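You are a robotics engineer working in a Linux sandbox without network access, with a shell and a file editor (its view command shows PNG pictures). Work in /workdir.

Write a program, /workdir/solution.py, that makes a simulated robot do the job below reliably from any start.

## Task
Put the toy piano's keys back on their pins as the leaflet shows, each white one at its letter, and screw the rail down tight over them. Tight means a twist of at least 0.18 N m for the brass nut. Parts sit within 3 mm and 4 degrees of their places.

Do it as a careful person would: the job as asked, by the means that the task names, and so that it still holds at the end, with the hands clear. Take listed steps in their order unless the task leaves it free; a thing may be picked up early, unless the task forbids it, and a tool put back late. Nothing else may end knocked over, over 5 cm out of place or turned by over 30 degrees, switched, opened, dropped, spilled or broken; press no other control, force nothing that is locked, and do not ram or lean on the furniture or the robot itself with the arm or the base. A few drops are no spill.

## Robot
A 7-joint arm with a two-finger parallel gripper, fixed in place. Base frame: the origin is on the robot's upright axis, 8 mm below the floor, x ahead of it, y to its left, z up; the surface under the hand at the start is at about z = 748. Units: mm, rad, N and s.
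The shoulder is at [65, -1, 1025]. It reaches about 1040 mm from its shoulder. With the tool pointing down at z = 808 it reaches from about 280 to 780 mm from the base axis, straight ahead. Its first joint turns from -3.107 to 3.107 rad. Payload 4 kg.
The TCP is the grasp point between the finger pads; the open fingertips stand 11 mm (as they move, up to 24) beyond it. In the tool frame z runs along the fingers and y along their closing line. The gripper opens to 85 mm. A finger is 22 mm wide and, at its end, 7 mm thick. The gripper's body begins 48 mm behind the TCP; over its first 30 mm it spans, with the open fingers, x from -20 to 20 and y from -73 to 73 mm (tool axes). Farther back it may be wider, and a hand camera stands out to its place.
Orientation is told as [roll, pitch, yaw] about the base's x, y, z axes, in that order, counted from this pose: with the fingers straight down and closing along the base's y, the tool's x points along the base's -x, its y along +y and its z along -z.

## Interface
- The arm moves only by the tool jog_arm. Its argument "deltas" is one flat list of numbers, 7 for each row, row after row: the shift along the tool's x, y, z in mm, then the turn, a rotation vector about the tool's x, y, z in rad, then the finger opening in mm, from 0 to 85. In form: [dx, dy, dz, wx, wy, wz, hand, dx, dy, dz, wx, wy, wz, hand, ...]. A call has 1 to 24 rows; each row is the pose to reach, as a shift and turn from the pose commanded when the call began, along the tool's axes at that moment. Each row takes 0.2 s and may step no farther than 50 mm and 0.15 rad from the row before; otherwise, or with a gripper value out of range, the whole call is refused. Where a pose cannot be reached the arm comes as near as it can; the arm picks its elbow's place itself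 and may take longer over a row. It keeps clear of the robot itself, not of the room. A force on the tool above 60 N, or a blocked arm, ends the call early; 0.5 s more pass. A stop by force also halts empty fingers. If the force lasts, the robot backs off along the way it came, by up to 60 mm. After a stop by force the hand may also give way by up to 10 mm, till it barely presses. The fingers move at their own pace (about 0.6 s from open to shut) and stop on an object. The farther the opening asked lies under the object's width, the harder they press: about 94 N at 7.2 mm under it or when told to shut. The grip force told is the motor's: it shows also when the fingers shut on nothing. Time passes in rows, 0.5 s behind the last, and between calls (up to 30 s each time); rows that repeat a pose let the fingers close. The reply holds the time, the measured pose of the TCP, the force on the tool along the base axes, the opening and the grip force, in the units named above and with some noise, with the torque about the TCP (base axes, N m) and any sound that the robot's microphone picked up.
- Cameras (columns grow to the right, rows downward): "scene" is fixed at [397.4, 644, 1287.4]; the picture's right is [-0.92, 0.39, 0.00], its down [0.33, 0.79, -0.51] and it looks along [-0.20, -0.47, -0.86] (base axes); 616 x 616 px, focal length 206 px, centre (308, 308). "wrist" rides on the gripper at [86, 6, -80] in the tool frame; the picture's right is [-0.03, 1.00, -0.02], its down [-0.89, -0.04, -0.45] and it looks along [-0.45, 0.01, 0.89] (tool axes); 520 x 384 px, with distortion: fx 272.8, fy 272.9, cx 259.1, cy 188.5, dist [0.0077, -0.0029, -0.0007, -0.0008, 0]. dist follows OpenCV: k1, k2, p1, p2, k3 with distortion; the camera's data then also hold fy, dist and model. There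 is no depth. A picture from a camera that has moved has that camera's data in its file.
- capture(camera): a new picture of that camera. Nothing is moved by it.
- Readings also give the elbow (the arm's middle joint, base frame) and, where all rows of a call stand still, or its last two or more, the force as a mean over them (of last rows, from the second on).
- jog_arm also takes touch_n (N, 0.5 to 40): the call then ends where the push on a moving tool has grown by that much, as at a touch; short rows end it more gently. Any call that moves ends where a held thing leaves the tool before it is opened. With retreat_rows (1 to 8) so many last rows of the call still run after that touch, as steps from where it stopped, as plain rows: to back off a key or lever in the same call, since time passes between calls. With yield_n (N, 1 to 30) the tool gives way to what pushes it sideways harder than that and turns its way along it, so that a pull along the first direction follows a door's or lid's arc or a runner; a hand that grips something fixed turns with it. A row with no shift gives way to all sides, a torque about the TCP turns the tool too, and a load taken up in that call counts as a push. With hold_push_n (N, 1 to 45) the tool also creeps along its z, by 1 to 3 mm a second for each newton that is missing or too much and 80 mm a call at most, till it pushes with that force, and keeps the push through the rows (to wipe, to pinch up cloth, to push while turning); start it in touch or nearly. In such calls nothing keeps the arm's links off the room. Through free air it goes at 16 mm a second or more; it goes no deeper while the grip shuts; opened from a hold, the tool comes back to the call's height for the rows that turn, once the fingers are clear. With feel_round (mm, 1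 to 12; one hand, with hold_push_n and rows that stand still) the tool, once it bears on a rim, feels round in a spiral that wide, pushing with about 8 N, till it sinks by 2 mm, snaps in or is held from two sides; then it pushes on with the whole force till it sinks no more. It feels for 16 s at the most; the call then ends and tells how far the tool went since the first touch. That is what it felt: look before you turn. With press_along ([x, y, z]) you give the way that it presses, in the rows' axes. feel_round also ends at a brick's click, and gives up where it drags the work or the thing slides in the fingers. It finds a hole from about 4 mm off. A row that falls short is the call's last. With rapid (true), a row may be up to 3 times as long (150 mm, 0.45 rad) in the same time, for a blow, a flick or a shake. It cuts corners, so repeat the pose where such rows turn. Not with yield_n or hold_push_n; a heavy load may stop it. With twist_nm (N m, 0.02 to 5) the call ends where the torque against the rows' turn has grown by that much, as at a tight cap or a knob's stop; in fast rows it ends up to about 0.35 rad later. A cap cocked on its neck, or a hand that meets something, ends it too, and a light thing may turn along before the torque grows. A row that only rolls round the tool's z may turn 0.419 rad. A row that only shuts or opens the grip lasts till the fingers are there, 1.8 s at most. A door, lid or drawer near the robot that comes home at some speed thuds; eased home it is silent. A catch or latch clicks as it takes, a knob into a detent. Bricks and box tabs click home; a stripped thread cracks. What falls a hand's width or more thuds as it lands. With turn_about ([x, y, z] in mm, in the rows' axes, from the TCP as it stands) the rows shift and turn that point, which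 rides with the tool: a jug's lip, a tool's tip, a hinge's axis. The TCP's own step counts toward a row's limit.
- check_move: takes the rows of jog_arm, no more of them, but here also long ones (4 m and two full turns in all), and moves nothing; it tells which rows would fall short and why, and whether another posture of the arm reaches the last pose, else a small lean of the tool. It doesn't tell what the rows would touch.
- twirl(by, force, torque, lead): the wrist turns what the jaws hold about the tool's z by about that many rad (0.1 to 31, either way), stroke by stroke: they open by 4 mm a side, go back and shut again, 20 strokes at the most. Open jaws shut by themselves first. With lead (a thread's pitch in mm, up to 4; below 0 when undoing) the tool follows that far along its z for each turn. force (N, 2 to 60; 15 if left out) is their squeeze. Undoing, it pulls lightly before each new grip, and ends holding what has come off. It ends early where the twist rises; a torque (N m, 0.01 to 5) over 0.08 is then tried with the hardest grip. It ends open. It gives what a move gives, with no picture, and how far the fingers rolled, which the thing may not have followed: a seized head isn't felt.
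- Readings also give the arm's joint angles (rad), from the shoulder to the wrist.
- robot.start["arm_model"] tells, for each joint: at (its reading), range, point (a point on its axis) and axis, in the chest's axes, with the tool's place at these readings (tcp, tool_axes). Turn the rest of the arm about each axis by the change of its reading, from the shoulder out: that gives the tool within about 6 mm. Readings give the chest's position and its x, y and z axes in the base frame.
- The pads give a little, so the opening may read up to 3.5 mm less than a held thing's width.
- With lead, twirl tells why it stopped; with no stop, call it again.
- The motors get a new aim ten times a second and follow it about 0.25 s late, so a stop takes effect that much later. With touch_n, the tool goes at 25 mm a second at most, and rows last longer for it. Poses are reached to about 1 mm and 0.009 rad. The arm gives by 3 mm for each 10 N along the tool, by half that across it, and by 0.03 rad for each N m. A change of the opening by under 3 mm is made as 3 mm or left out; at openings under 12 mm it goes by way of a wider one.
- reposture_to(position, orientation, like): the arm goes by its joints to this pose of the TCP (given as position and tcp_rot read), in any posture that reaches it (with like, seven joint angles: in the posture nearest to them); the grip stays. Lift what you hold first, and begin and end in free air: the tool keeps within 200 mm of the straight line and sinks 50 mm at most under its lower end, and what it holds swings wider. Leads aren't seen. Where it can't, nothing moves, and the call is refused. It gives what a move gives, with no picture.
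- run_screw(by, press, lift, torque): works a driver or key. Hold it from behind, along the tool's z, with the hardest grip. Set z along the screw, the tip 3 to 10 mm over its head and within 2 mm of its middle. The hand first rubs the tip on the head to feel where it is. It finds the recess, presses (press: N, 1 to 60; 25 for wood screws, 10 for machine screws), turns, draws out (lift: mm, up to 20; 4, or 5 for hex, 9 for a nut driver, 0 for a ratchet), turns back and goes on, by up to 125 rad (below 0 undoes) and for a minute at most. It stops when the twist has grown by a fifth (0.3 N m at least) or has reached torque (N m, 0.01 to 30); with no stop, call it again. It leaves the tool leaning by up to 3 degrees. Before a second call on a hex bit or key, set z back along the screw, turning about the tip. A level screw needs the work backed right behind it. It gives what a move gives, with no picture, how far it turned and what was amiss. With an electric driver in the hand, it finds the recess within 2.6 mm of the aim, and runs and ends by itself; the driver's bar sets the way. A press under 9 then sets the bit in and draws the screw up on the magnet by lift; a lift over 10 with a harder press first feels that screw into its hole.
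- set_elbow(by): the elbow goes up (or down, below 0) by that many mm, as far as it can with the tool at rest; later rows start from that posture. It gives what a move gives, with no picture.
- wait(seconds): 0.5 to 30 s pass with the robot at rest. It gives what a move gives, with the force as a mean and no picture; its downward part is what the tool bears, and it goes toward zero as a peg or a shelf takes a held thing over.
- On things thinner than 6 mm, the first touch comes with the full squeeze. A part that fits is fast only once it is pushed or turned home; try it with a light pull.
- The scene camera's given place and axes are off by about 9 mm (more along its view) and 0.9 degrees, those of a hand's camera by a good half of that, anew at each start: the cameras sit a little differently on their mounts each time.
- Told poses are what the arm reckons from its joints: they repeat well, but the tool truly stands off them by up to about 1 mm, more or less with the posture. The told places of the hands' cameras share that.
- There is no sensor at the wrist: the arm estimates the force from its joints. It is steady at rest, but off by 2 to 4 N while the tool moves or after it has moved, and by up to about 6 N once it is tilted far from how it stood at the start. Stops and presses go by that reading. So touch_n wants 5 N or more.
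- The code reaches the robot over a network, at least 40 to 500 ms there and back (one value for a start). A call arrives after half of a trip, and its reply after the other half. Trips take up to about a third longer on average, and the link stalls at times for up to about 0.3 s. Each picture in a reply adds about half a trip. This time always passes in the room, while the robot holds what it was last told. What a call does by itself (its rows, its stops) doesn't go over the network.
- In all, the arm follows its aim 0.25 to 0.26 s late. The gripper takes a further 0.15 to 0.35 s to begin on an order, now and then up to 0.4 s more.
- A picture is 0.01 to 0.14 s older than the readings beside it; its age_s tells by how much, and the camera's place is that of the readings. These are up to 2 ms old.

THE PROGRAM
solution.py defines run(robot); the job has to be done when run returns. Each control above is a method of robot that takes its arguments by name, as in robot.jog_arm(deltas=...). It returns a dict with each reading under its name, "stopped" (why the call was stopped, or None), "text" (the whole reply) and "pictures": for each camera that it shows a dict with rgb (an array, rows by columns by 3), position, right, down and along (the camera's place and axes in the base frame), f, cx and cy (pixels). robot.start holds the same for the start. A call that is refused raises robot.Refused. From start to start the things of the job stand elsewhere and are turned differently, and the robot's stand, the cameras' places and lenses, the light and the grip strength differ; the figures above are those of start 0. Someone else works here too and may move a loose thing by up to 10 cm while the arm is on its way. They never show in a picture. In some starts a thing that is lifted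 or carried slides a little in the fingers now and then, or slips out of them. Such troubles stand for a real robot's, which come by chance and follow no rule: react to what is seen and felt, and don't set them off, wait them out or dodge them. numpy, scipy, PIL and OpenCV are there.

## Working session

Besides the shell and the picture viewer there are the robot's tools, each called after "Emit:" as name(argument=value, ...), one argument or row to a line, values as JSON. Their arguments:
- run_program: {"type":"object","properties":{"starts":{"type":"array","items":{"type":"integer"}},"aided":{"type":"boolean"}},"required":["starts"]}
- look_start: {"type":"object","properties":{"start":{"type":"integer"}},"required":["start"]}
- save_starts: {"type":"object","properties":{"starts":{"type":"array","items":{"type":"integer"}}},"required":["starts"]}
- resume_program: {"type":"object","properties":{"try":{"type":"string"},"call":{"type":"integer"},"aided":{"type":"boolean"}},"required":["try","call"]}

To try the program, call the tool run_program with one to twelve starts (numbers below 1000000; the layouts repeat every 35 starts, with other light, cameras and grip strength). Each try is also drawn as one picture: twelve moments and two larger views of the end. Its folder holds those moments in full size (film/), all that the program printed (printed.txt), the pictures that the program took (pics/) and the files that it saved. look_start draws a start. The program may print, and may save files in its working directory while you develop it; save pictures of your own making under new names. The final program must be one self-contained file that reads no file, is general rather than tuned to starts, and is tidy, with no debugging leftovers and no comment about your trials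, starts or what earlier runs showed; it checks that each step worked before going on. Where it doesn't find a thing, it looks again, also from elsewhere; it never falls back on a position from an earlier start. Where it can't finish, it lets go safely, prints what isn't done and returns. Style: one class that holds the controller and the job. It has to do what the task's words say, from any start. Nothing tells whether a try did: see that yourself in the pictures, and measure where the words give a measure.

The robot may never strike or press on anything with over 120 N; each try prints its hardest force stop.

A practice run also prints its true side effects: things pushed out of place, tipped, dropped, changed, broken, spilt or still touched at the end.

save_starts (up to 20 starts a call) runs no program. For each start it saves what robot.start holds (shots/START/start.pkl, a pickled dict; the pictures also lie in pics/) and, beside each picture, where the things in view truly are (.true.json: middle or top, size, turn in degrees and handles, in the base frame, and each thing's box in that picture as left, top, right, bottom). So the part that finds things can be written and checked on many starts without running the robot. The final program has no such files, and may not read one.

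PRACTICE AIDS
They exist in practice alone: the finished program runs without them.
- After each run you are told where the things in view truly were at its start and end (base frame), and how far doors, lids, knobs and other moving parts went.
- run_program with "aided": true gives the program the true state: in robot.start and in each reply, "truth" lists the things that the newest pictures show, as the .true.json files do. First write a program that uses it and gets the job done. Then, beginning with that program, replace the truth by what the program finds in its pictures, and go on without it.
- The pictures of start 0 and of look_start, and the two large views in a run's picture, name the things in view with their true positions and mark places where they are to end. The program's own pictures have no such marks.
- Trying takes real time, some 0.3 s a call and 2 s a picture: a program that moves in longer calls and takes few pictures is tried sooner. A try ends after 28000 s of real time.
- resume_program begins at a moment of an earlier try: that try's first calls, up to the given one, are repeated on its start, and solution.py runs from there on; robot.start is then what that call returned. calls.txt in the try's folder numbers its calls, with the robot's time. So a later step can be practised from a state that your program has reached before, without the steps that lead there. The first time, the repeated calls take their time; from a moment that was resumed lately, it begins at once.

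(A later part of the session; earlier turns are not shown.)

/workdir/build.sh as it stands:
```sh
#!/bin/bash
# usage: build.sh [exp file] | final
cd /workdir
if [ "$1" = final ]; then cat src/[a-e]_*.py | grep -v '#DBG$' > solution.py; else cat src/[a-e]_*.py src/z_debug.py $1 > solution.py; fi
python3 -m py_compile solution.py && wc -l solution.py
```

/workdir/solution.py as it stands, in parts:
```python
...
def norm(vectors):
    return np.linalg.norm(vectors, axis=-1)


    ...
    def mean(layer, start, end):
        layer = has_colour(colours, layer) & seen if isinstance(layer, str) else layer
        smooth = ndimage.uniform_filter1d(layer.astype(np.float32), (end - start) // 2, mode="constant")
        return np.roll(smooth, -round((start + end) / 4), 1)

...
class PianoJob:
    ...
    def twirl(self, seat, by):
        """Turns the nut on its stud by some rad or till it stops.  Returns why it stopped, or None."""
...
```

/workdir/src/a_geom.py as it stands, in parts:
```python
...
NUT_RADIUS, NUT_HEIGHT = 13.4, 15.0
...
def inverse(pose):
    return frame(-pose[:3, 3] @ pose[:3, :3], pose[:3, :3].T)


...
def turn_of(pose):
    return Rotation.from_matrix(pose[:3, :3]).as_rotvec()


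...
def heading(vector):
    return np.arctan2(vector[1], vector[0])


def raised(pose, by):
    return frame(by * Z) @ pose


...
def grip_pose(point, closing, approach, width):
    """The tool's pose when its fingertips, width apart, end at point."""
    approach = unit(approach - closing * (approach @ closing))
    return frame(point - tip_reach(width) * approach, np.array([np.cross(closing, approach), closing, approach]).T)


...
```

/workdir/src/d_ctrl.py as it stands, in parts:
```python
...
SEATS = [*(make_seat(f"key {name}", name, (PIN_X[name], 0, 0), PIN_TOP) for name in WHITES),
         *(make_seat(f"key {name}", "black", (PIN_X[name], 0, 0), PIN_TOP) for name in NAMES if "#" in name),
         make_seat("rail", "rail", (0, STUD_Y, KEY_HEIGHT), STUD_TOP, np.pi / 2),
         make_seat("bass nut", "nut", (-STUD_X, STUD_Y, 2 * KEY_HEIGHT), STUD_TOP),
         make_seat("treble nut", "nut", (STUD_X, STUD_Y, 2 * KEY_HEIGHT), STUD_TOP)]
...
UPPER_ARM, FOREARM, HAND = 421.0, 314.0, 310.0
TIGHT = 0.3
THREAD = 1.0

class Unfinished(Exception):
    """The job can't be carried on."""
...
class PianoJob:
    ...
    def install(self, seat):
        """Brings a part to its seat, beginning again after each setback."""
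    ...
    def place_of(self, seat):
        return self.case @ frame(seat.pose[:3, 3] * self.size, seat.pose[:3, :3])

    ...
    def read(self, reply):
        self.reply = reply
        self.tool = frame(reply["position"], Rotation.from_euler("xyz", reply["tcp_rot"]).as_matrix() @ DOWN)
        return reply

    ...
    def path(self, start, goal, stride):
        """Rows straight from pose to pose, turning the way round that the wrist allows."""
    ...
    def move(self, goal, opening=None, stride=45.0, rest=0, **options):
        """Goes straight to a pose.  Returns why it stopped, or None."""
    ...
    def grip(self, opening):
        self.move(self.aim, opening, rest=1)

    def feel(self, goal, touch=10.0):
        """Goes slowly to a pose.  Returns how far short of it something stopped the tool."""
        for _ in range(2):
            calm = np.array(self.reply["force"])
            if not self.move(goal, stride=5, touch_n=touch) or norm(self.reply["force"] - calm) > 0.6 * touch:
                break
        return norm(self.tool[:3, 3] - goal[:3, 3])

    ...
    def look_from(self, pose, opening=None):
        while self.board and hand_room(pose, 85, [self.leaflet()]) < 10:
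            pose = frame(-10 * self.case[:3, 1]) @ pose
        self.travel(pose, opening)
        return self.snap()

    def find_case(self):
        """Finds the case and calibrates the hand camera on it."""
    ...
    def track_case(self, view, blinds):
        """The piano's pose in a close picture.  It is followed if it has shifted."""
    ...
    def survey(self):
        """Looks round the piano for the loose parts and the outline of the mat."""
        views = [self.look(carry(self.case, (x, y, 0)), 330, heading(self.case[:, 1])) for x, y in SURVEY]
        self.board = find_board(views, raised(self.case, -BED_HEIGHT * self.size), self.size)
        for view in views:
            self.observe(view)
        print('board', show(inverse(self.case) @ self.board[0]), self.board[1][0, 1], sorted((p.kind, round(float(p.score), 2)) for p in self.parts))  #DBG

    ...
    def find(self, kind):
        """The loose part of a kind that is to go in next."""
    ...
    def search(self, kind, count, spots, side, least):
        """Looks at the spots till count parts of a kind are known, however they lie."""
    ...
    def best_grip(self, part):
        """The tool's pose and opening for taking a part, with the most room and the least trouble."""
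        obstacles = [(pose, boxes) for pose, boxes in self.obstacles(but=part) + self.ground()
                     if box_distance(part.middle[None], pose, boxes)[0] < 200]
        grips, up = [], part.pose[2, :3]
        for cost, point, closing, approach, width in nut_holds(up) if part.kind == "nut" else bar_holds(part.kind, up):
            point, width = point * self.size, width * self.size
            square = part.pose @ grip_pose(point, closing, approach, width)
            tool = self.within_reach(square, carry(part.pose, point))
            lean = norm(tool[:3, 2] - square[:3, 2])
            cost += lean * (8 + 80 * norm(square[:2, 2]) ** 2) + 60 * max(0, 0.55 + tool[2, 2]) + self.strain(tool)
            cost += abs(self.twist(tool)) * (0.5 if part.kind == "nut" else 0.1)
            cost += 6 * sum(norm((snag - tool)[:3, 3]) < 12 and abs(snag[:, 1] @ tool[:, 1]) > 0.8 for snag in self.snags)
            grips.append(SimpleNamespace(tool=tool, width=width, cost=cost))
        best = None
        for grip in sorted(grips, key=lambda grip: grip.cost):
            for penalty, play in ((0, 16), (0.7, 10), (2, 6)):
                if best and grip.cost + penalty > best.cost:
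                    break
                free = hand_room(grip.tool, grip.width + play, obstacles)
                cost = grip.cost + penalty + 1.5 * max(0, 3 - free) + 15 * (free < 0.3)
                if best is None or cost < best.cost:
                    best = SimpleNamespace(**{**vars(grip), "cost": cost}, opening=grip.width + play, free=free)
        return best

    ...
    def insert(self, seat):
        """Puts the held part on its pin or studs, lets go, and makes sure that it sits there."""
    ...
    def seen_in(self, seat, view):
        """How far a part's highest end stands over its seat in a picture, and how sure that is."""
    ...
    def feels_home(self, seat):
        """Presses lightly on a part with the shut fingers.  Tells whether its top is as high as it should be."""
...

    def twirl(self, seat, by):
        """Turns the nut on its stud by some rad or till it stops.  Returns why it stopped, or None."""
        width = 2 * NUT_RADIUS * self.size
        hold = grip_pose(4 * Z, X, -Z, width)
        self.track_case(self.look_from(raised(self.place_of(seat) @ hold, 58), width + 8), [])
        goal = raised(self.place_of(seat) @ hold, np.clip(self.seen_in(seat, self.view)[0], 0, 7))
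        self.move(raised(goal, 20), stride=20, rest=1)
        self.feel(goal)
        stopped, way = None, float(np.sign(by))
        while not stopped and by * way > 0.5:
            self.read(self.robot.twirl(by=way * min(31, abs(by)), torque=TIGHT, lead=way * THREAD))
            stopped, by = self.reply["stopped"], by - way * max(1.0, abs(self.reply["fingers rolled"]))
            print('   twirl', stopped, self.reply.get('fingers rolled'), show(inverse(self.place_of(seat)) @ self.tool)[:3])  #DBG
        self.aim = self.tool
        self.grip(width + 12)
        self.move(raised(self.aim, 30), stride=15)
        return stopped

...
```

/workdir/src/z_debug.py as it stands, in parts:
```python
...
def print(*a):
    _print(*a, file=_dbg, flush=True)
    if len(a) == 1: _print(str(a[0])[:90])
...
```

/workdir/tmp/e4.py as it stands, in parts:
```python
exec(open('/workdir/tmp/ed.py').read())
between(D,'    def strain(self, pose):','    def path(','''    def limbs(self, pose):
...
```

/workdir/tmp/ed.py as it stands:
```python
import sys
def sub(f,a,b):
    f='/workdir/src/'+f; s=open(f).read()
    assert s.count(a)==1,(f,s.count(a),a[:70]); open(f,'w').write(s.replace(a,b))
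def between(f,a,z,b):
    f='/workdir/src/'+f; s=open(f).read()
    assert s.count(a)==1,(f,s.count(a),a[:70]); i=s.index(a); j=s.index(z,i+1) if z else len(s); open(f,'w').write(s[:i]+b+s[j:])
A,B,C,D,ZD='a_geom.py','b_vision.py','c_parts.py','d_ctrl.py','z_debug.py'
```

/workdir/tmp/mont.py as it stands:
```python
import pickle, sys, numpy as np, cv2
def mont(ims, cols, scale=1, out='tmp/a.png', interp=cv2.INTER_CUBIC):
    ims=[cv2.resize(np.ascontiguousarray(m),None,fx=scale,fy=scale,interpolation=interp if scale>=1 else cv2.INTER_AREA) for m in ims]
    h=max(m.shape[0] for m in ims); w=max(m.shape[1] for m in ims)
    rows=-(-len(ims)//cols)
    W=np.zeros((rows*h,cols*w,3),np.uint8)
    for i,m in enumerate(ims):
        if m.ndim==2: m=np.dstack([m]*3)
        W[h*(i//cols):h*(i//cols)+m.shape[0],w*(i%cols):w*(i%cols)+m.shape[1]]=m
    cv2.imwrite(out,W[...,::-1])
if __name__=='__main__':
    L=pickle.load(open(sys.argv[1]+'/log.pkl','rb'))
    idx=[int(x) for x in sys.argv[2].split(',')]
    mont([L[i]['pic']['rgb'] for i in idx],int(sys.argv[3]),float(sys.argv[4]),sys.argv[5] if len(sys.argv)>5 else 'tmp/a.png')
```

Emit:
run_program(
  starts=[105,111,120,124,125],
)

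```text
start 105: the program ran to its end; ended at 900 s after 387 calls; force stops 0; side effects: none; picture: runs/022_start105/film.png
truly, at the start (base frame, mm): white piano key middle [254.0, 579.0, 766.0], turned 133.0 degrees; black piano key middle [139.0, 487.0, 771.0], turned 156.0 degrees; white piano key middle [508.0, 252.0, 766.0], turned -31.0 degrees; black piano key middle [56.0, 508.0, 771.0], turned -32.0 degrees; white piano key middle [450.0, 320.0, 766.0], turned -52.0 degrees; white piano key middle [120.0, 709.0, 766.0], turned -60.0 degrees; black piano key middle [48.0, 580.0, 771.0], turned -84.0 degrees; white piano key middle [193.0, 616.0, 766.0], turned -35.0 degrees; black piano key middle [339.0, 229.0, 771.0], turned -16.0 degrees; white piano key middle [619.0, 206.0, 757.0], turned -48.0 degrees; black piano key middle [390.0, 164.0, 771.0], turned -5.0 degrees; white piano key middle [489.0, 305.0, 766.0], turned -46.0 degrees; white piano key middle [151.0, 672.0, 766.0], turned 117.0 degrees; stop rail middle [169.0, 321.0, 766.0], turned -45.0 degrees; brass nut middle [595.0, 268.0, 765.0], turned -36.0 degrees; brass nut middle [546.0, 112.0, 756.0], turned -154.0 degrees
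truly, at the end (base frame, mm): white piano key middle [253.0, 481.0, 784.0], turned -48.0 degrees; black piano key middle [338.0, 420.0, 789.0], turned -48.0 degrees; white piano key middle [269.0, 465.0, 784.0], turned -48.0 degrees; black piano key middle [276.0, 490.0, 789.0], turned -49.0 degrees; white piano key middle [284.0, 448.0, 784.0], turned -48.0 degrees; white piano key middle [299.0, 431.0, 784.0], turned -48.0 degrees; black piano key middle [356.0, 400.0, 789.0], turned -49.0 degrees; white piano key middle [314.0, 414.0, 784.0], turned -48.0 degrees; black piano key middle [294.0, 469.0, 789.0], turned -48.0 degrees; white piano key middle [329.0, 397.0, 784.0], turned -48.0 degrees; black piano key middle [321.0, 440.0, 789.0], turned -49.0 degrees; white piano key middle [345.0, 379.0, 784.0], turned -48.0 degrees; white piano key middle [360.0, 363.0, 784.0], turned -49.0 degrees; stop rail middle [352.0, 463.0, 802.0], turned -48.0 degrees; brass nut middle [282.0, 540.0, 818.0], turned 41.0 degrees; brass nut middle [420.0, 384.0, 818.0], turned -59.0 degrees
key C: it has to be taken another way

start 111: the program ran to its end; ended at 1029 s after 437 calls; force stops 0; side effects: none; picture: runs/022_start111/film.png
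truly, at the start (base frame, mm): white piano key middle [538.0, 233.0, 753.0], turned -51.0 degrees; black piano key middle [181.0, 386.0, 759.0], turned 91.0 degrees; white piano key middle [613.0, 169.0, 753.0], turned 137.0 degrees; black piano key middle [164.0, 444.0, 759.0], turned 132.0 degrees; white piano key middle [228.0, 614.0, 753.0], turned -51.0 degrees; white piano key middle [574.0, 197.0, 753.0], turned -44.0 degrees; black piano key middle [126.0, 487.0, 759.0], turned -23.0 degrees; white piano key middle [332.0, 486.0, 753.0], turned -50.0 degrees; black piano key middle [409.0, 116.0, 759.0], turned 139.0 degrees; white piano key middle [312.0, 531.0, 753.0], turned -59.0 degrees; black piano key middle [444.0, 75.0, 759.0], turned 119.0 degrees; white piano key middle [250.0, 556.0, 753.0], turned -53.0 degrees; white piano key middle [670.0, 80.0, 751.0], turned 47.0 degrees; stop rail middle [285.0, 226.0, 753.0], turned -65.0 degrees; brass nut middle [517.0, -76.0, 743.0], turned 36.0 degrees; brass nut middle [528.0, -1.0, 752.0], turned 18.0 degrees
truly, at the end (base frame, mm): white piano key middle [337.0, 386.0, 771.0], turned -51.0 degrees; black piano key middle [403.0, 341.0, 776.0], turned -52.0 degrees; white piano key middle [352.0, 369.0, 771.0], turned -51.0 degrees; black piano key middle [377.0, 371.0, 776.0], turned -51.0 degrees; white piano key middle [365.0, 350.0, 771.0], turned -51.0 degrees; white piano key middle [380.0, 333.0, 771.0], turned -52.0 degrees; black piano key middle [360.0, 393.0, 776.0], turned -51.0 degrees; white piano key middle [394.0, 315.0, 771.0], turned -52.0 degrees; black piano key middle [436.0, 300.0, 776.0], turned -51.0 degrees; white piano key middle [409.0, 297.0, 771.0], turned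 -51.0 degrees; black piano key middle [419.0, 320.0, 776.0], turned -52.0 degrees; white piano key middle [423.0, 279.0, 771.0], turned -51.0 degrees; white piano key middle [437.0, 262.0, 771.0], turned -51.0 degrees; stop rail middle [435.0, 362.0, 789.0], turned -51.0 degrees; brass nut middle [499.0, 281.0, 805.0], turned 18.0 degrees; brass nut middle [369.0, 443.0, 805.0], turned -15.0 degrees
key A: the fingers didn't get round it
key high C: it slipped out of the fingers

start 120: the program ran to its end; ended at 841 s after 376 calls; force stops 0; side effects: none; picture: runs/022_start120/film.png
truly, at the start (base frame, mm): white piano key middle [562.0, 221.0, 765.0], turned 98.0 degrees; black piano key middle [371.0, 169.0, 770.0], turned -115.0 degrees; white piano key middle [582.0, -239.0, 765.0], turned -102.0 degrees; black piano key middle [378.0, 229.0, 770.0], turned 109.0 degrees; white piano key middle [530.0, 172.0, 765.0], turned -70.0 degrees; white piano key middle [553.0, 294.0, 765.0], turned -84.0 degrees; black piano key middle [378.0, 288.0, 770.0], turned -89.0 degrees; white piano key middle [549.0, -191.0, 765.0], turned 90.0 degrees; black piano key middle [392.0, -159.0, 770.0], turned -120.0 degrees; white piano key middle [527.0, 339.0, 765.0], turned -89.0 degrees; black piano key middle [398.0, -212.0, 770.0], turned 47.0 degrees; white piano key middle [596.0, -295.0, 765.0], turned 102.0 degrees; white piano key middle [555.0, -136.0, 765.0], turned -105.0 degrees; stop rail middle [363.0, 16.0, 765.0], turned -86.0 degrees; brass nut middle [472.0, -240.0, 764.0], turned -27.0 degrees; brass nut middle [517.0, -376.0, 755.0], turned 55.0 degrees
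truly, at the end (base frame, mm): white piano key middle [497.0, 92.0, 782.0], turned -87.0 degrees; black piano key middle [519.0, 59.0, 787.0], turned -87.0 degrees; white piano key middle [498.0, 70.0, 782.0], turned -87.0 degrees; black piano key middle [523.0, -5.0, 787.0], turned -88.0 degrees; white piano key middle [499.0, 48.0, 782.0], turned -87.0 degrees; white piano key middle [500.0, 27.0, 782.0], turned -87.0 degrees; black piano key middle [518.0, 84.0, 787.0], turned -88.0 degrees; white piano key middle [501.0, 5.0, 782.0], turned -87.0 degrees; black piano key middle [522.0, 20.0, 787.0], turned -88.0 degrees; white piano key middle [502.0, -17.0, 782.0], turned -87.0 degrees; black piano key middle [524.0, -30.0, 787.0], turned -88.0 degrees; white piano key middle [503.0, -39.0, 782.0], turned -87.0 degrees; white piano key middle [504.0, -61.0, 782.0], turned -87.0 degrees; stop rail middle [558.0, 18.0, 799.0], turned -87.0 degrees; brass nut middle [553.0, 118.0, 815.0], turned -148.0 degrees; brass nut middle [562.0, -80.0, 815.0], turned -51.0 degrees
key G: the fingers didn't get round it

start 124: the program ran to its end; ended at 1065 s after 460 calls; force stops 0; side effects: none; picture: runs/022_start124/film.png
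truly, at the start (base frame, mm): white piano key middle [543.0, 230.0, 759.0], turned 133.0 degrees; black piano key middle [141.0, 483.0, 765.0], turned 132.0 degrees; white piano key middle [489.0, 296.0, 759.0], turned -42.0 degrees; black piano key middle [77.0, 508.0, 765.0], turned 99.0 degrees; white piano key middle [458.0, 329.0, 759.0], turned 134.0 degrees; white piano key middle [140.0, 711.0, 759.0], turned -43.0 degrees; black piano key middle [27.0, 550.0, 765.0], turned -22.0 degrees; white piano key middle [253.0, 576.0, 759.0], turned -35.0 degrees; black piano key middle [365.0, 216.0, 765.0], turned 122.0 degrees; white piano key middle [585.0, 154.0, 756.0], turned 98.0 degrees; black piano key middle [380.0, 164.0, 765.0], turned 126.0 degrees; white piano key middle [213.0, 609.0, 759.0], turned -37.0 degrees; white piano key middle [173.0, 632.0, 759.0], turned 135.0 degrees; stop rail middle [222.0, 315.0, 759.0], turned 135.0 degrees; brass nut middle [484.0, 106.0, 758.0], turned -58.0 degrees; brass nut middle [504.0, 50.0, 749.0], turned -149.0 degrees
truly, at the end (base frame, mm): white piano key middle [263.0, 476.0, 777.0], turned -48.0 degrees; black piano key middle [366.0, 396.0, 782.0], turned -48.0 degrees; white piano key middle [278.0, 459.0, 777.0], turned -48.0 degrees; black piano key middle [304.0, 464.0, 782.0], turned -47.0 degrees; white piano key middle [293.0, 443.0, 777.0], turned -48.0 degrees; white piano key middle [309.0, 426.0, 777.0], turned -48.0 degrees; black piano key middle [285.0, 484.0, 782.0], turned -48.0 degrees; white piano key middle [324.0, 408.0, 777.0], turned -48.0 degrees; black piano key middle [331.0, 434.0, 782.0], turned -48.0 degrees; white piano key middle [339.0, 391.0, 777.0], turned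 -48.0 degrees; black piano key middle [348.0, 415.0, 782.0], turned -48.0 degrees; white piano key middle [355.0, 375.0, 777.0], turned -48.0 degrees; white piano key middle [370.0, 358.0, 777.0], turned -48.0 degrees; stop rail middle [361.0, 458.0, 795.0], turned 132.0 degrees; brass nut middle [431.0, 380.0, 811.0], turned 51.0 degrees; brass nut middle [291.0, 534.0, 811.0], turned 10.0 degrees
key C: it slipped out of the fingers
key C: it is caught in the piano
key C: it slipped out of the fingers

start 125: the program ran to its end; ended at 1010 s after 421 calls; force stops 0; side effects: none; picture: runs/022_start125/film.png
truly, at the start (base frame, mm): white piano key middle [188.0, 646.0, 752.0], turned 133.0 degrees; black piano key middle [108.0, 491.0, 757.0], turned 151.0 degrees; white piano key middle [469.0, 419.0, 752.0], turned 149.0 degrees; black piano key middle [45.0, 530.0, 757.0], turned -76.0 degrees; white piano key middle [37.0, 720.0, 750.0], turned 56.0 degrees; white piano key middle [231.0, 598.0, 752.0], turned 142.0 degrees; black piano key middle [25.0, 603.0, 757.0], turned 125.0 degrees; white piano key middle [113.0, 680.0, 752.0], turned -22.0 degrees; black piano key middle [373.0, 261.0, 757.0], turned 105.0 degrees; white piano key middle [660.0, 321.0, 743.0], turned -38.0 degrees; black piano key middle [434.0, 236.0, 757.0], turned 131.0 degrees; white piano key middle [572.0, 328.0, 752.0], turned 135.0 degrees; white piano key middle [519.0, 372.0, 752.0], turned -51.0 degrees; stop rail middle [224.0, 343.0, 752.0], turned -30.0 degrees; brass nut middle [610.0, 216.0, 742.0], turned -119.0 degrees; brass nut middle [536.0, 239.0, 751.0], turned -159.0 degrees
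truly, at the end (base frame, mm): white piano key middle [248.0, 513.0, 769.0], turned -38.0 degrees; black piano key middle [321.0, 484.0, 775.0], turned -39.0 degrees; white piano key middle [266.0, 499.0, 769.0], turned -38.0 degrees; black piano key middle [269.0, 524.0, 775.0], turned -39.0 degrees; white piano key middle [284.0, 485.0, 769.0], turned -38.0 degrees; white piano key middle [301.0, 472.0, 769.0], turned -38.0 degrees; black piano key middle [290.0, 508.0, 775.0], turned -38.0 degrees; white piano key middle [319.0, 458.0, 769.0], turned -38.0 degrees; black piano key middle [341.0, 468.0, 775.0], turned -39.0 degrees; white piano key middle [336.0, 444.0, 769.0], turned -38.0 degrees; black piano key middle [361.0, 452.0, 775.0], turned -38.0 degrees; white piano key middle [354.0, 430.0, 769.0], turned -38.0 degrees; white piano key middle [372.0, 416.0, 769.0], turned -38.0 degrees; stop rail middle [346.0, 511.0, 787.0], turned -38.0 degrees; brass nut middle [266.0, 573.0, 803.0], turned -35.0 degrees; brass nut middle [426.0, 448.0, 803.0], turned -84.0 degrees
```

```bash
cd /workdir && ls runs/022_start124 && head -3 runs/022_start124/calls.txt | cut -c1-200; for d in runs/022_*; do echo $d; grep -i twirl $d/calls.txt | cut -c1-170; done; ls runs/022_start124/pics | wc -l
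```

```text
calls.txt
film
film.png
pics
printed.txt
solution.py
1 0.1 s capture
2 0.4 s capture
3 6.0 s jog_arm
runs/022_start105
344 511.9 s twirl
345 584.4 s twirl
346 649.8 s twirl
378 751.6 s twirl
379 824.2 s twirl
380 890.2 s twirl
runs/022_start111
393 604.3 s twirl
394 678.0 s twirl
395 737.9 s twirl
396 762.1 s twirl
427 864.1 s twirl
428 924.3 s twirl
429 996.6 s twirl
430 1018.2 s twirl
runs/022_start120
338 488.0 s twirl
339 559.5 s twirl
340 612.4 s twirl
367 707.7 s twirl
368 779.2 s twirl
369 829.7 s twirl
runs/022_start124
421 732.6 s twirl
422 806.2 s twirl
423 845.1 s twirl
451 942.4 s twirl
452 1015.5 s twirl
453 1054.0 s twirl
runs/022_start125
383 624.1 s twirl
384 695.4 s twirl
385 763.0 s twirl
412 861.0 s twirl
413 932.7 s twirl
414 998.3 s twirl
226
```

View /workdir/runs/022_start124/film.png

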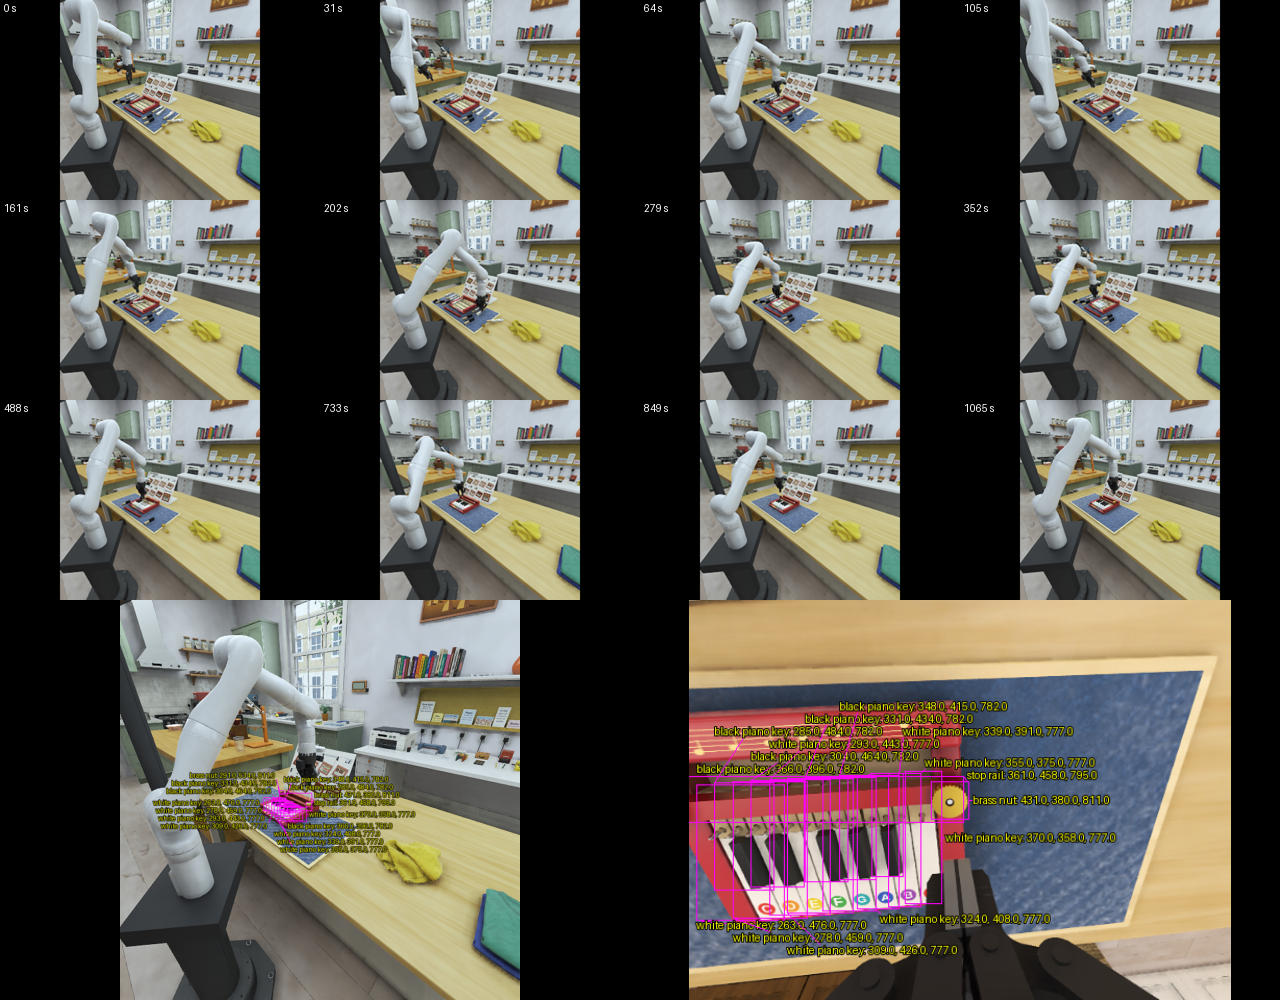

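```bash
cd /workdir && ls runs/022_start124/pics/*.png | sed -n 15,42p | xargs -n1 basename | tr '\n' ' '; python3 - <<'E'
import sys,glob,cv2; sys.path.insert(0,'/workdir/tmp')
from mont import mont
F=sorted(glob.glob('/workdir/runs/022_start124/pics/*.png'))[14:34]
ims=[]
for f in F:
    m=cv2.imread(f)[...,::-1].copy(); cv2.putText(m,f.split('/')[-1][:4],(5,30),0,1,(0,255,0),2); ims.append(m)
mont(ims,5,0.6,'/workdir/tmp/v.png')
E
```

```text
030_wrist.png 032_wrist.png 036_wrist.png 041_wrist.png 047_wrist.png 050_wrist.png 054_wrist.png 057_wrist.png 071_wrist.png 074_wrist.png 078_wrist.png 080_wrist.png 092_wrist.png 095_wrist.png 099_wrist.png 101_wrist.png 113_wrist.png 115_wrist.png 122_wrist.png 124_wrist.png 128_wrist.png 134_wrist.png 136_wrist.png 143_wrist.png 146_wrist.png 151_wrist.png 158_wrist.png 160_wrist.png 
```

View /workdir/tmp/v.png

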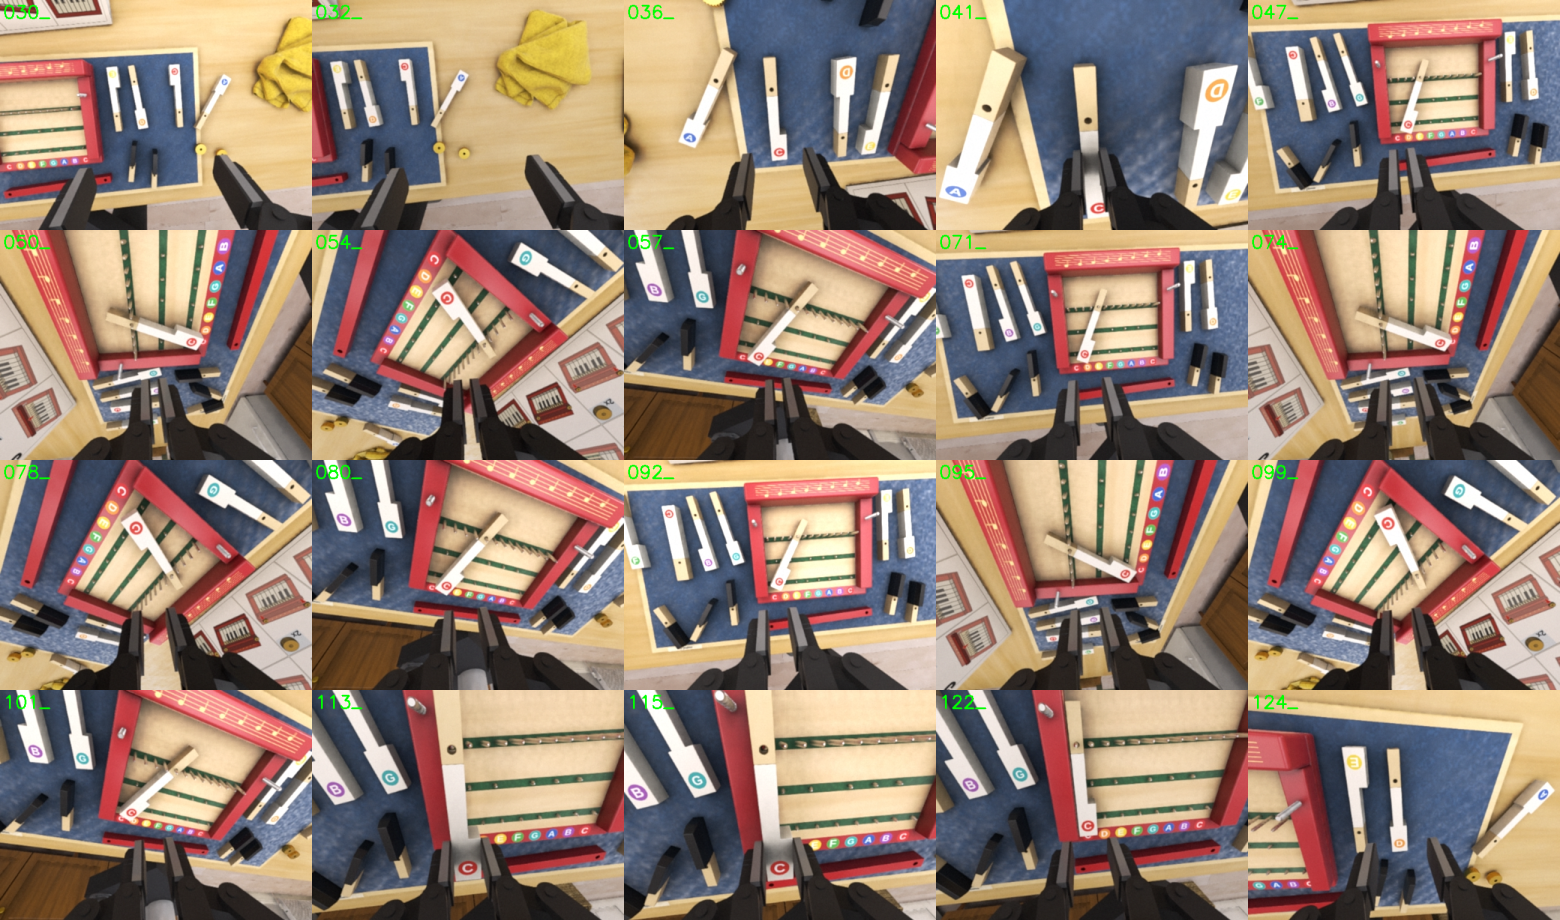

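```bash
cd /workdir; sed -n 35,69p src/exp5.py | cut -c1-200; grep -h ' twirl ' runs/01[89]_*/replies.txt | grep 'torque asked' | python3 -c "
import sys,re
for l in sys.stdin:
    print(re.search(r'wrist_torque=(\[.*?\])',l)[1], re.search(r'rolled=(\S+)',l)[1], end=' | ')
print(); print(l[l.find('->'):][:1200])"
```

```text
    g = case @ seat @ inverse(held)
    s.move(raised(g, hover))
    st = s.move(raised(g, low), stride=5, touch_n=7)
    print('   down', st, show(inverse(case @ seat) @ s.tool @ held), s.reply['force'])
    s.snap()
    if kind == 'nut': return
    s.move(s.aim, opening=w+5, rest=1)
    s.move(raised(s.aim, 60), rest=1)
    v = s.snap()
    p, share = fit_pose([v], sh, case @ seat, s.size, (1.5,3,3,.05,.03,.03), (3,2,1.5), placed)
    print('   seated', show(inverse(case @ seat) @ p), round(share,2))
    placed.append((p, sh.boxes*s.size))
def where(s, t):
    s.look(np.array(t['centre'], float), 260, heading(t['centre']))
    T = [u for u in s.robot.log[-1]['truth'] if u['name'] == t['name']]
    return min(T, key=lambda u: norm(np.subtract(u['centre'], t['centre'])))
def experiment(s):
    s.find_case()
    print({k: np.array(getattr(s, k)).tolist() for k in ('mount', 'case', 'size', 'bracket')}, file=open('state.txt', 'w'))
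    T = [t for t in s.robot.start['truth'] if t['name'] in PN]
    placed = []
    held = pick(s, 'rail', tpose(where(s, T[13]), s.size) @ frame(turn=np.pi/2*Z), 22, 9)
    put(s, 'rail', held, frame(np.array([0, STUD_Y, 18])*s.size, np.pi/2*Z), 31*s.size+4, 1, placed)
    for t, side in ((T[15], 1),):
        p = tpose(where(s, t), s.size); p = frame(p[:3,3], (heading(p[:3,3]) - np.pi/2)*Z)
        held = pick(s, 'nut', p, 0, 5)
        seat = frame(np.array([side*STUD_X, STUD_Y, 36])*s.size)
        put(s, 'nut', held, seat, 13*s.size+4, 3, placed)
        for i in range(5):
            r = s.read(s.robot.twirl(by=31, force=15, torque=0.3, lead=1.0))
            print(r['stopped'], show(inverse(s.case @ seat) @ s.tool @ held), r['opening'], r['clock'])
            s.aim = s.tool; s.opening = r['opening']
            s.snap()
            if r['stopped'] or r['fingers rolled'] < 11: break
        s.move(raised(s.aim, 60), rest=1); s.snap()
[-0.03, 0.35, 0.04] 0.14 | [-0.16, 0.22, 0.03] 12.008 | [0.08, -0.03, -0.04] 7.4 | [0.35, 0.26, -0.05] 7.557 | [-0.18, -0.23, -0.04] 7.784 | [0.13, -0.09, -0.11] 7.418 | [0.16, 0.0, 0.07] 0.017 | [-0.03, 0.3, -0.07] 5.061 | [0.11, -0.03, -0.01] 6.615 | [0.02, -0.28, -0.05] 6.493 | [-0.3, -0.35, 0.03] 2.513 | [-0.09, -0.27, 0.08] 5.603 | [-0.05, -0.02, 0.04] 9.652 | [0.06, 0.38, -0.04] 9.128 | [-0.18, 0.1, 0.08] 15.045 | [0.0, 0.29, -0.1] 15.045 | [0.34, -0.13, -0.15] 9.233 | [0.35, -0.24, -0.17] 9.128 | [-0.01, 0.14, -0.26] 11.449 | [0.07, 0.09, -0.3] 8.308 | [-0.07, -0.21, -0.03] 6.51 | [-0.13, -0.1, 0.0] 6.51 | [-0.01, 0.09, -0.1] 10.105 | [0.02, 0.18, -0.17] 10.088 | 
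-> stopped=the twist at the wrist rose to the torque asked for clock=1216.4 position=[497.1, 472.2, 834.7] tcp_rot=[-0.008, -0.012, -1.995] force=[0.9, 0.1, 0.5] mean force=[0.83, 0.05, 0.56] wrist_torque=[0.02, 0.18, -0.17] opening=36.4 grasp_force=0.1 joint angles=[0.735, 1.011, -0.22, 0.923, 0.192, 1.237, 0.227] elbow=[327.9, 235.0, 1248.9] fingers rolled=10.088 strokes=6 TEXT 0]] | fingers rolled: 10.088 | strokes: 6 | stopped: the twist at the wrist rose to the torque asked for
```

```bash
cd /workdir && cat > tmp/twist_probe.py <<'E'
import numpy as np
def run(robot):
    p0 = np.array(robot.start['position'])
    def yaws():
        T = robot.capture(camera='wrist')['truth']
        nut = min((t for t in T if t['name'] == 'brass nut'), key=lambda t: np.linalg.norm(t['centre'] - p0))
        rail = [t for t in T if t['name'] == 'stop rail'][0]
        return np.array([nut['yaw'] - rail['yaw'], rail['yaw']])
    def tq():
        return np.mean([robot.wait(seconds=0.5)['wrist_torque'][2] for _ in range(3)])
    y0 = yaws()
    for d in (0.02, 0.02, 0.03, 0.04, 0.05, 0.07, 0.1, 0.1, 0.15):
        robot.jog_arm(deltas=[0, 0, 0, 0, 0, 0, 0] * 3)
        r = robot.jog_arm(deltas=[0, 0, 0, 0, 0, d / 2, 0] + [0, 0, 0, 0, 0, d, 0] * 3)
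        a = tq()
        robot.jog_arm(deltas=[0, 0, 0, 0, 0, 0, 36] * 3)
        b = tq()
        print(d, 'twist %.2f' % (a - b), 'nut, piano turned', ((yaws() - y0 + 180) % 360 - 180).round(1), r['stopped'], r.get('sound', ''))
E
cp tmp/twist_probe.py solution.py
```

```text
(no output)
```

Emit:
resume_program(
  try="022_start105",
  call=346,
  aided=true,
)

```text
start 105: the program ran to its end; ended at 753 s after 91 calls; force stops 0; side effects: the hand isn't clear of toy rail; picture: runs/023_start105/film.png
truly, at the start (base frame, mm): white piano key middle [254.0, 579.0, 766.0], turned 133.0 degrees; black piano key middle [139.0, 487.0, 771.0], turned 156.0 degrees; white piano key middle [508.0, 252.0, 766.0], turned -31.0 degrees; black piano key middle [56.0, 508.0, 771.0], turned -32.0 degrees; white piano key middle [450.0, 320.0, 766.0], turned -52.0 degrees; white piano key middle [120.0, 709.0, 766.0], turned -60.0 degrees; black piano key middle [48.0, 580.0, 771.0], turned -84.0 degrees; white piano key middle [193.0, 616.0, 766.0], turned -35.0 degrees; black piano key middle [339.0, 229.0, 771.0], turned -16.0 degrees; white piano key middle [619.0, 206.0, 757.0], turned -48.0 degrees; black piano key middle [390.0, 164.0, 771.0], turned -5.0 degrees; white piano key middle [489.0, 305.0, 766.0], turned -46.0 degrees; white piano key middle [151.0, 672.0, 766.0], turned 117.0 degrees; stop rail middle [169.0, 321.0, 766.0], turned -45.0 degrees; brass nut middle [595.0, 268.0, 765.0], turned -36.0 degrees; brass nut middle [546.0, 112.0, 756.0], turned -154.0 degrees
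truly, at the end (base frame, mm): white piano key middle [236.0, 492.0, 784.0], turned -63.0 degrees; black piano key middle [303.0, 412.0, 789.0], turned -62.0 degrees; white piano key middle [247.0, 472.0, 784.0], turned -63.0 degrees; black piano key middle [260.0, 495.0, 789.0], turned -63.0 degrees; white piano key middle [258.0, 452.0, 784.0], turned -63.0 degrees; white piano key middle [268.0, 432.0, 784.0], turned -62.0 degrees; black piano key middle [315.0, 389.0, 789.0], turned -63.0 degrees; white piano key middle [279.0, 412.0, 784.0], turned -62.0 degrees; black piano key middle [273.0, 470.0, 789.0], turned -62.0 degrees; white piano key middle [289.0, 392.0, 784.0], turned -62.0 degrees; black piano key middle [291.0, 435.0, 789.0], turned -63.0 degrees; white piano key middle [300.0, 371.0, 784.0], turned -63.0 degrees; white piano key middle [310.0, 351.0, 784.0], turned -63.0 degrees; stop rail middle [327.0, 450.0, 802.0], turned -63.0 degrees; brass nut middle [278.0, 542.0, 818.0], turned 11.0 degrees; brass nut middle [546.0, 112.0, 756.0], turned -154.0 degrees
0.02 twist 0.17 nut, piano turned [-1.  0.] None 
0.02 twist 0.22 nut, piano turned [-2.  0.] None 
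0.03 twist 0.27 nut, piano turned [-3.  0.] None 
0.04 twist 0.15 nut, piano turned [-6.  0.] None 
0.05 twist 0.22 nut, piano turned [-8.  0.] None 
0.07 twist 0.25 nut, piano turned [-11.  -1.] None 
0.1 twist 0.18 nut, piano turned [-14.  -3.] None 
0.1 twist 0.19 nut, piano turned [-15.  -7.] None 
0.15 twist 0.36 nut, piano turned [-15. -15.] None
```

```bash
cd /workdir && cat > tmp/twist_probe2.py <<'E'
import numpy as np
def run(robot):
    p0 = np.array(robot.start['position'])
    def yaws():
        T = robot.capture(camera='wrist')['truth']
        nut = min((t for t in T if t['name'] == 'brass nut'), key=lambda t: np.linalg.norm(t['centre'] - p0))
        rail = [t for t in T if t['name'] == 'stop rail'][0]
        return np.array([nut['yaw'] - rail['yaw'], rail['yaw']])
    y0 = yaws()
    rel = lambda: ((yaws() - y0 + 180) % 360 - 180).round(1)
    def step(d, o=0):
        r0 = robot.jog_arm(deltas=[0, 0, 0, 0, 0, 0, o] * 3)
        r = robot.jog_arm(deltas=[0, 0, 0, 0, 0, d, o])
        w = [robot.wait(seconds=s)['wrist_torque'][2] for s in (0.5, 0.5, 1, 2)]
        r1 = robot.jog_arm(deltas=[0, 0, 0, 0, 0, 0, 36] * 3)
        print(d, o, r0['wrist_torque'][2], '|', r['wrist_torque'][2], w, '|', r1['wrist_torque'][2], robot.wait(seconds=.5)['wrist_torque'][2], 'q7', r0['joint angles'][6], r['joint angles'][6], r1['joint angles'][6], rel())
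    step(0.02, 36); step(0.02, 36); step(0.02)
    r = robot.twirl(by=-2.0, torque=1.0, lead=-1.0); print('undo', r['stopped'], r['fingers rolled'], rel())
    robot.jog_arm(deltas=[0, 0, 0, 0, 0, 0, 36] * 3)
    for t in (0.05, 0.1, 0.15, 0.2, 0.25, 0.3, 0.3, 0.4, 0.5, 0.6, 0.8, 1.0):
        r = robot.twirl(by=3.0 if t < 0.2 else 0.6, torque=t, lead=1.0)
        print(t, (r['stopped'] or '')[:90], r['fingers rolled'], rel(), r.get('sound', ''))
E
cp tmp/twist_probe2.py solution.py
```

```text
(no output)
```

Emit:
resume_program(
  try="022_start105",
  call=346,
  aided=true,
)

```text
start 105: the program ran to its end; ended at 830 s after 55 calls; force stops 0; side effects: the hand isn't clear of toy rail; picture: runs/024_start105/film.png
truly, at the start (base frame, mm): white piano key middle [254.0, 579.0, 766.0], turned 133.0 degrees; black piano key middle [139.0, 487.0, 771.0], turned 156.0 degrees; white piano key middle [508.0, 252.0, 766.0], turned -31.0 degrees; black piano key middle [56.0, 508.0, 771.0], turned -32.0 degrees; white piano key middle [450.0, 320.0, 766.0], turned -52.0 degrees; white piano key middle [120.0, 709.0, 766.0], turned -60.0 degrees; black piano key middle [48.0, 580.0, 771.0], turned -84.0 degrees; white piano key middle [193.0, 616.0, 766.0], turned -35.0 degrees; black piano key middle [339.0, 229.0, 771.0], turned -16.0 degrees; white piano key middle [619.0, 206.0, 757.0], turned -48.0 degrees; black piano key middle [390.0, 164.0, 771.0], turned -5.0 degrees; white piano key middle [489.0, 305.0, 766.0], turned -46.0 degrees; white piano key middle [151.0, 672.0, 766.0], turned 117.0 degrees; stop rail middle [169.0, 321.0, 766.0], turned -45.0 degrees; brass nut middle [595.0, 268.0, 765.0], turned -36.0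 degrees; brass nut middle [546.0, 112.0, 756.0], turned -154.0 degrees
truly, at the end (base frame, mm): white piano key middle [214.0, 539.0, 784.0], turned -113.0 degrees; black piano key middle [195.0, 436.0, 789.0], turned -113.0 degrees; white piano key middle [206.0, 517.0, 784.0], turned -113.0 degrees; black piano key middle [232.0, 522.0, 789.0], turned -113.0 degrees; white piano key middle [197.0, 496.0, 784.0], turned -113.0 degrees; white piano key middle [188.0, 476.0, 784.0], turned -113.0 degrees; black piano key middle [185.0, 411.0, 789.0], turned -113.0 degrees; white piano key middle [179.0, 454.0, 784.0], turned -113.0 degrees; black piano key middle [221.0, 496.0, 789.0], turned -112.0 degrees; white piano key middle [171.0, 434.0, 784.0], turned -112.0 degrees; black piano key middle [206.0, 460.0, 789.0], turned -113.0 degrees; white piano key middle [161.0, 412.0, 784.0], turned -113.0 degrees; white piano key middle [152.0, 391.0, 784.0], turned -113.0 degrees; stop rail middle [240.0, 442.0, 802.0], turned -113.0 degrees; brass nut middle [280.0, 537.0, 818.0], turned -41.0 degrees; brass nut middle [546.0, 112.0, 756.0], turned -154.0 degrees
0.02 36 0.08 | 0.07 [0.07, 0.07, 0.07, 0.08] | 0.08 0.08 q7 -1.21 -1.225 -1.225 [0. 0.]
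0.02 36 0.08 | 0.13 [0.13, 0.13, 0.13, 0.12] | 0.13 0.13 q7 -1.225 -1.241 -1.239 [0. 0.]
0.02 0 0.3 | 0.34 [0.28, 0.22, 0.17, 0.32] | -0.07 -0.07 q7 -1.237 -1.248 -1.255 [-1.  0.]
undo None -2.007 [105.   0.]
0.05 the twist at the wrist rose to the torque asked for 1.222 [18.  0.] 
0.1 the twist at the wrist rose to the torque asked for 0.017 [16.  0.] 
0.15 the twist at the wrist rose to the torque asked for 0.017 [11.  0.] 
0.2 the twist at the wrist rose to the torque asked for 0.122 [2. 0.] 
0.25 the twist at the wrist rose to the torque asked for 0.0 [2. 0.] 
0.3 the twist at the wrist rose to the torque asked for 0.017 [1. 0.] 
0.3 the twist at the wrist rose to the torque asked for 0.0 [0. 0.] 
0.4 the twist at the wrist rose to the torque asked for 0.14 [-10.   0.] 
0.5 the twist at the wrist rose to the torque asked for 0.017 [-12.  -1.] 
0.6 the twist at the wrist rose to the torque asked for 0.017 [-13.  -4.] 
0.8  0.593 [-16. -32.] 
1.0  0.593 [-17. -65.]
```

```bash
cd /workdir && python3 - <<'E'
exec(open('tmp/ed.py').read())
sub(D,'''TIGHT = 0.3
''','''TIGHT, FIRM = 0.22, 0.34
''')
between(D,'''    def twirl(self, seat, by):''','''def run(robot):''','''    def twirl(self, by, torque):
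        """Turns what is between the fingers by some rad.  Tells whether the twist rose to the torque first."""
        stopped, way = None, float(np.sign(by))
        while not stopped and by * way > 0.1:
            self.read(self.robot.twirl(by=way * min(31, abs(by)), torque=torque, lead=way * THREAD))
            stopped, by = self.reply["stopped"], by - way * max(1.0, abs(self.reply["fingers rolled"]))
            print('   twirl', torque, stopped, self.reply.get('fingers rolled'), self.tool[:3, 3], self.reply.get('sound', ''))  #DBG
        self.aim = self.tool
        return "torque asked" in (stopped or "")

    def turn_nut(self, seat, *stages):
        """Turns the nut on its stud in stages of an angle and a torque.

        Returns the last torque that was reached, and the angle by which the piano turned along.
        """
        width, reached = 2 * NUT_RADIUS * self.size, 0.0
        hold = grip_pose(4 * Z, X, -Z, width)
        self.track_case(self.look_from(raised(self.place_of(seat) @ hold, 58), width + 8), [])
        before = self.place_of(seat)
        goal = raised(before @ hold, np.clip(self.seen_in(seat, self.view)[0], 0, 7))
        self.move(raised(goal, 20), stride=20, rest=1)
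        self.feel(goal)
        for by, torque in stages:
            if not self.twirl(by, torque):
                break
            reached = torque
        self.grip(width + 12)
        self.move(raised(self.aim, 30), stride=15)
        self.track_case(self.look_from(raised(before @ hold, 58)), [])
        return reached, norm(turn_of(inverse(before) @ self.place_of(seat)))

    def tighten(self, seat):
        """Runs a nut down its stud till the twist and its height show that it is tight on the rail."""
        for _ in range(6):
            # The last stage is kept short, as its torque may turn the whole piano on the mat.
            reached, turned = self.turn_nut(seat, (90, TIGHT), (0.25, FIRM))
            print('   reached', reached, round(turned, 3))  #DBG
            if reached >= (TIGHT if turned > 0.04 else FIRM):
                if self.feels_home(seat):
                    print(f"{seat.name}: tight at {reached} N m")
                    return
                self.turn_nut(seat, (-12, FIRM))
        raise Unfinished(f"the {seat.name} doesn't get tight")


''')
sub(D,'''            cost += 6 * sum(norm((snag - tool)[:3, 3]) < 12 and abs(snag[:, 1] @ tool[:, 1]) > 0.8 for snag in self.snags)
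''','''            cost += 6 * sum(norm((snag - tool)[:3, 3]) < 12 and abs(snag[:, 1] @ tool[:, 1]) > 0.8
                            for snag in self.snags)
''')
E
cat > src/exp12.py <<'E'
def experiment(job):
    global TIGHT, FIRM
    job.find_case(); job.survey()
    job.todo = job.todo[-3:]
    job.is_possible_old = job.is_possible
    for k in range(3):
        if k == 1: TIGHT, FIRM = 0.3, 1.0
        if k == 2: TIGHT, FIRM = 0.22, 0.34
        job.install(job.todo[0]); job.todo.pop(0)
        print('rail yaw', [(t['yaw'], t['centre']) for t in job.robot.log[-1]['truth'] if t['name'] == 'stop rail'], np.degrees(heading(job.case[:, 0])), job.place_of(SEATS[13])[:3, 3])
E
./build.sh src/exp12.py
```

```text
1692 solution.py
```

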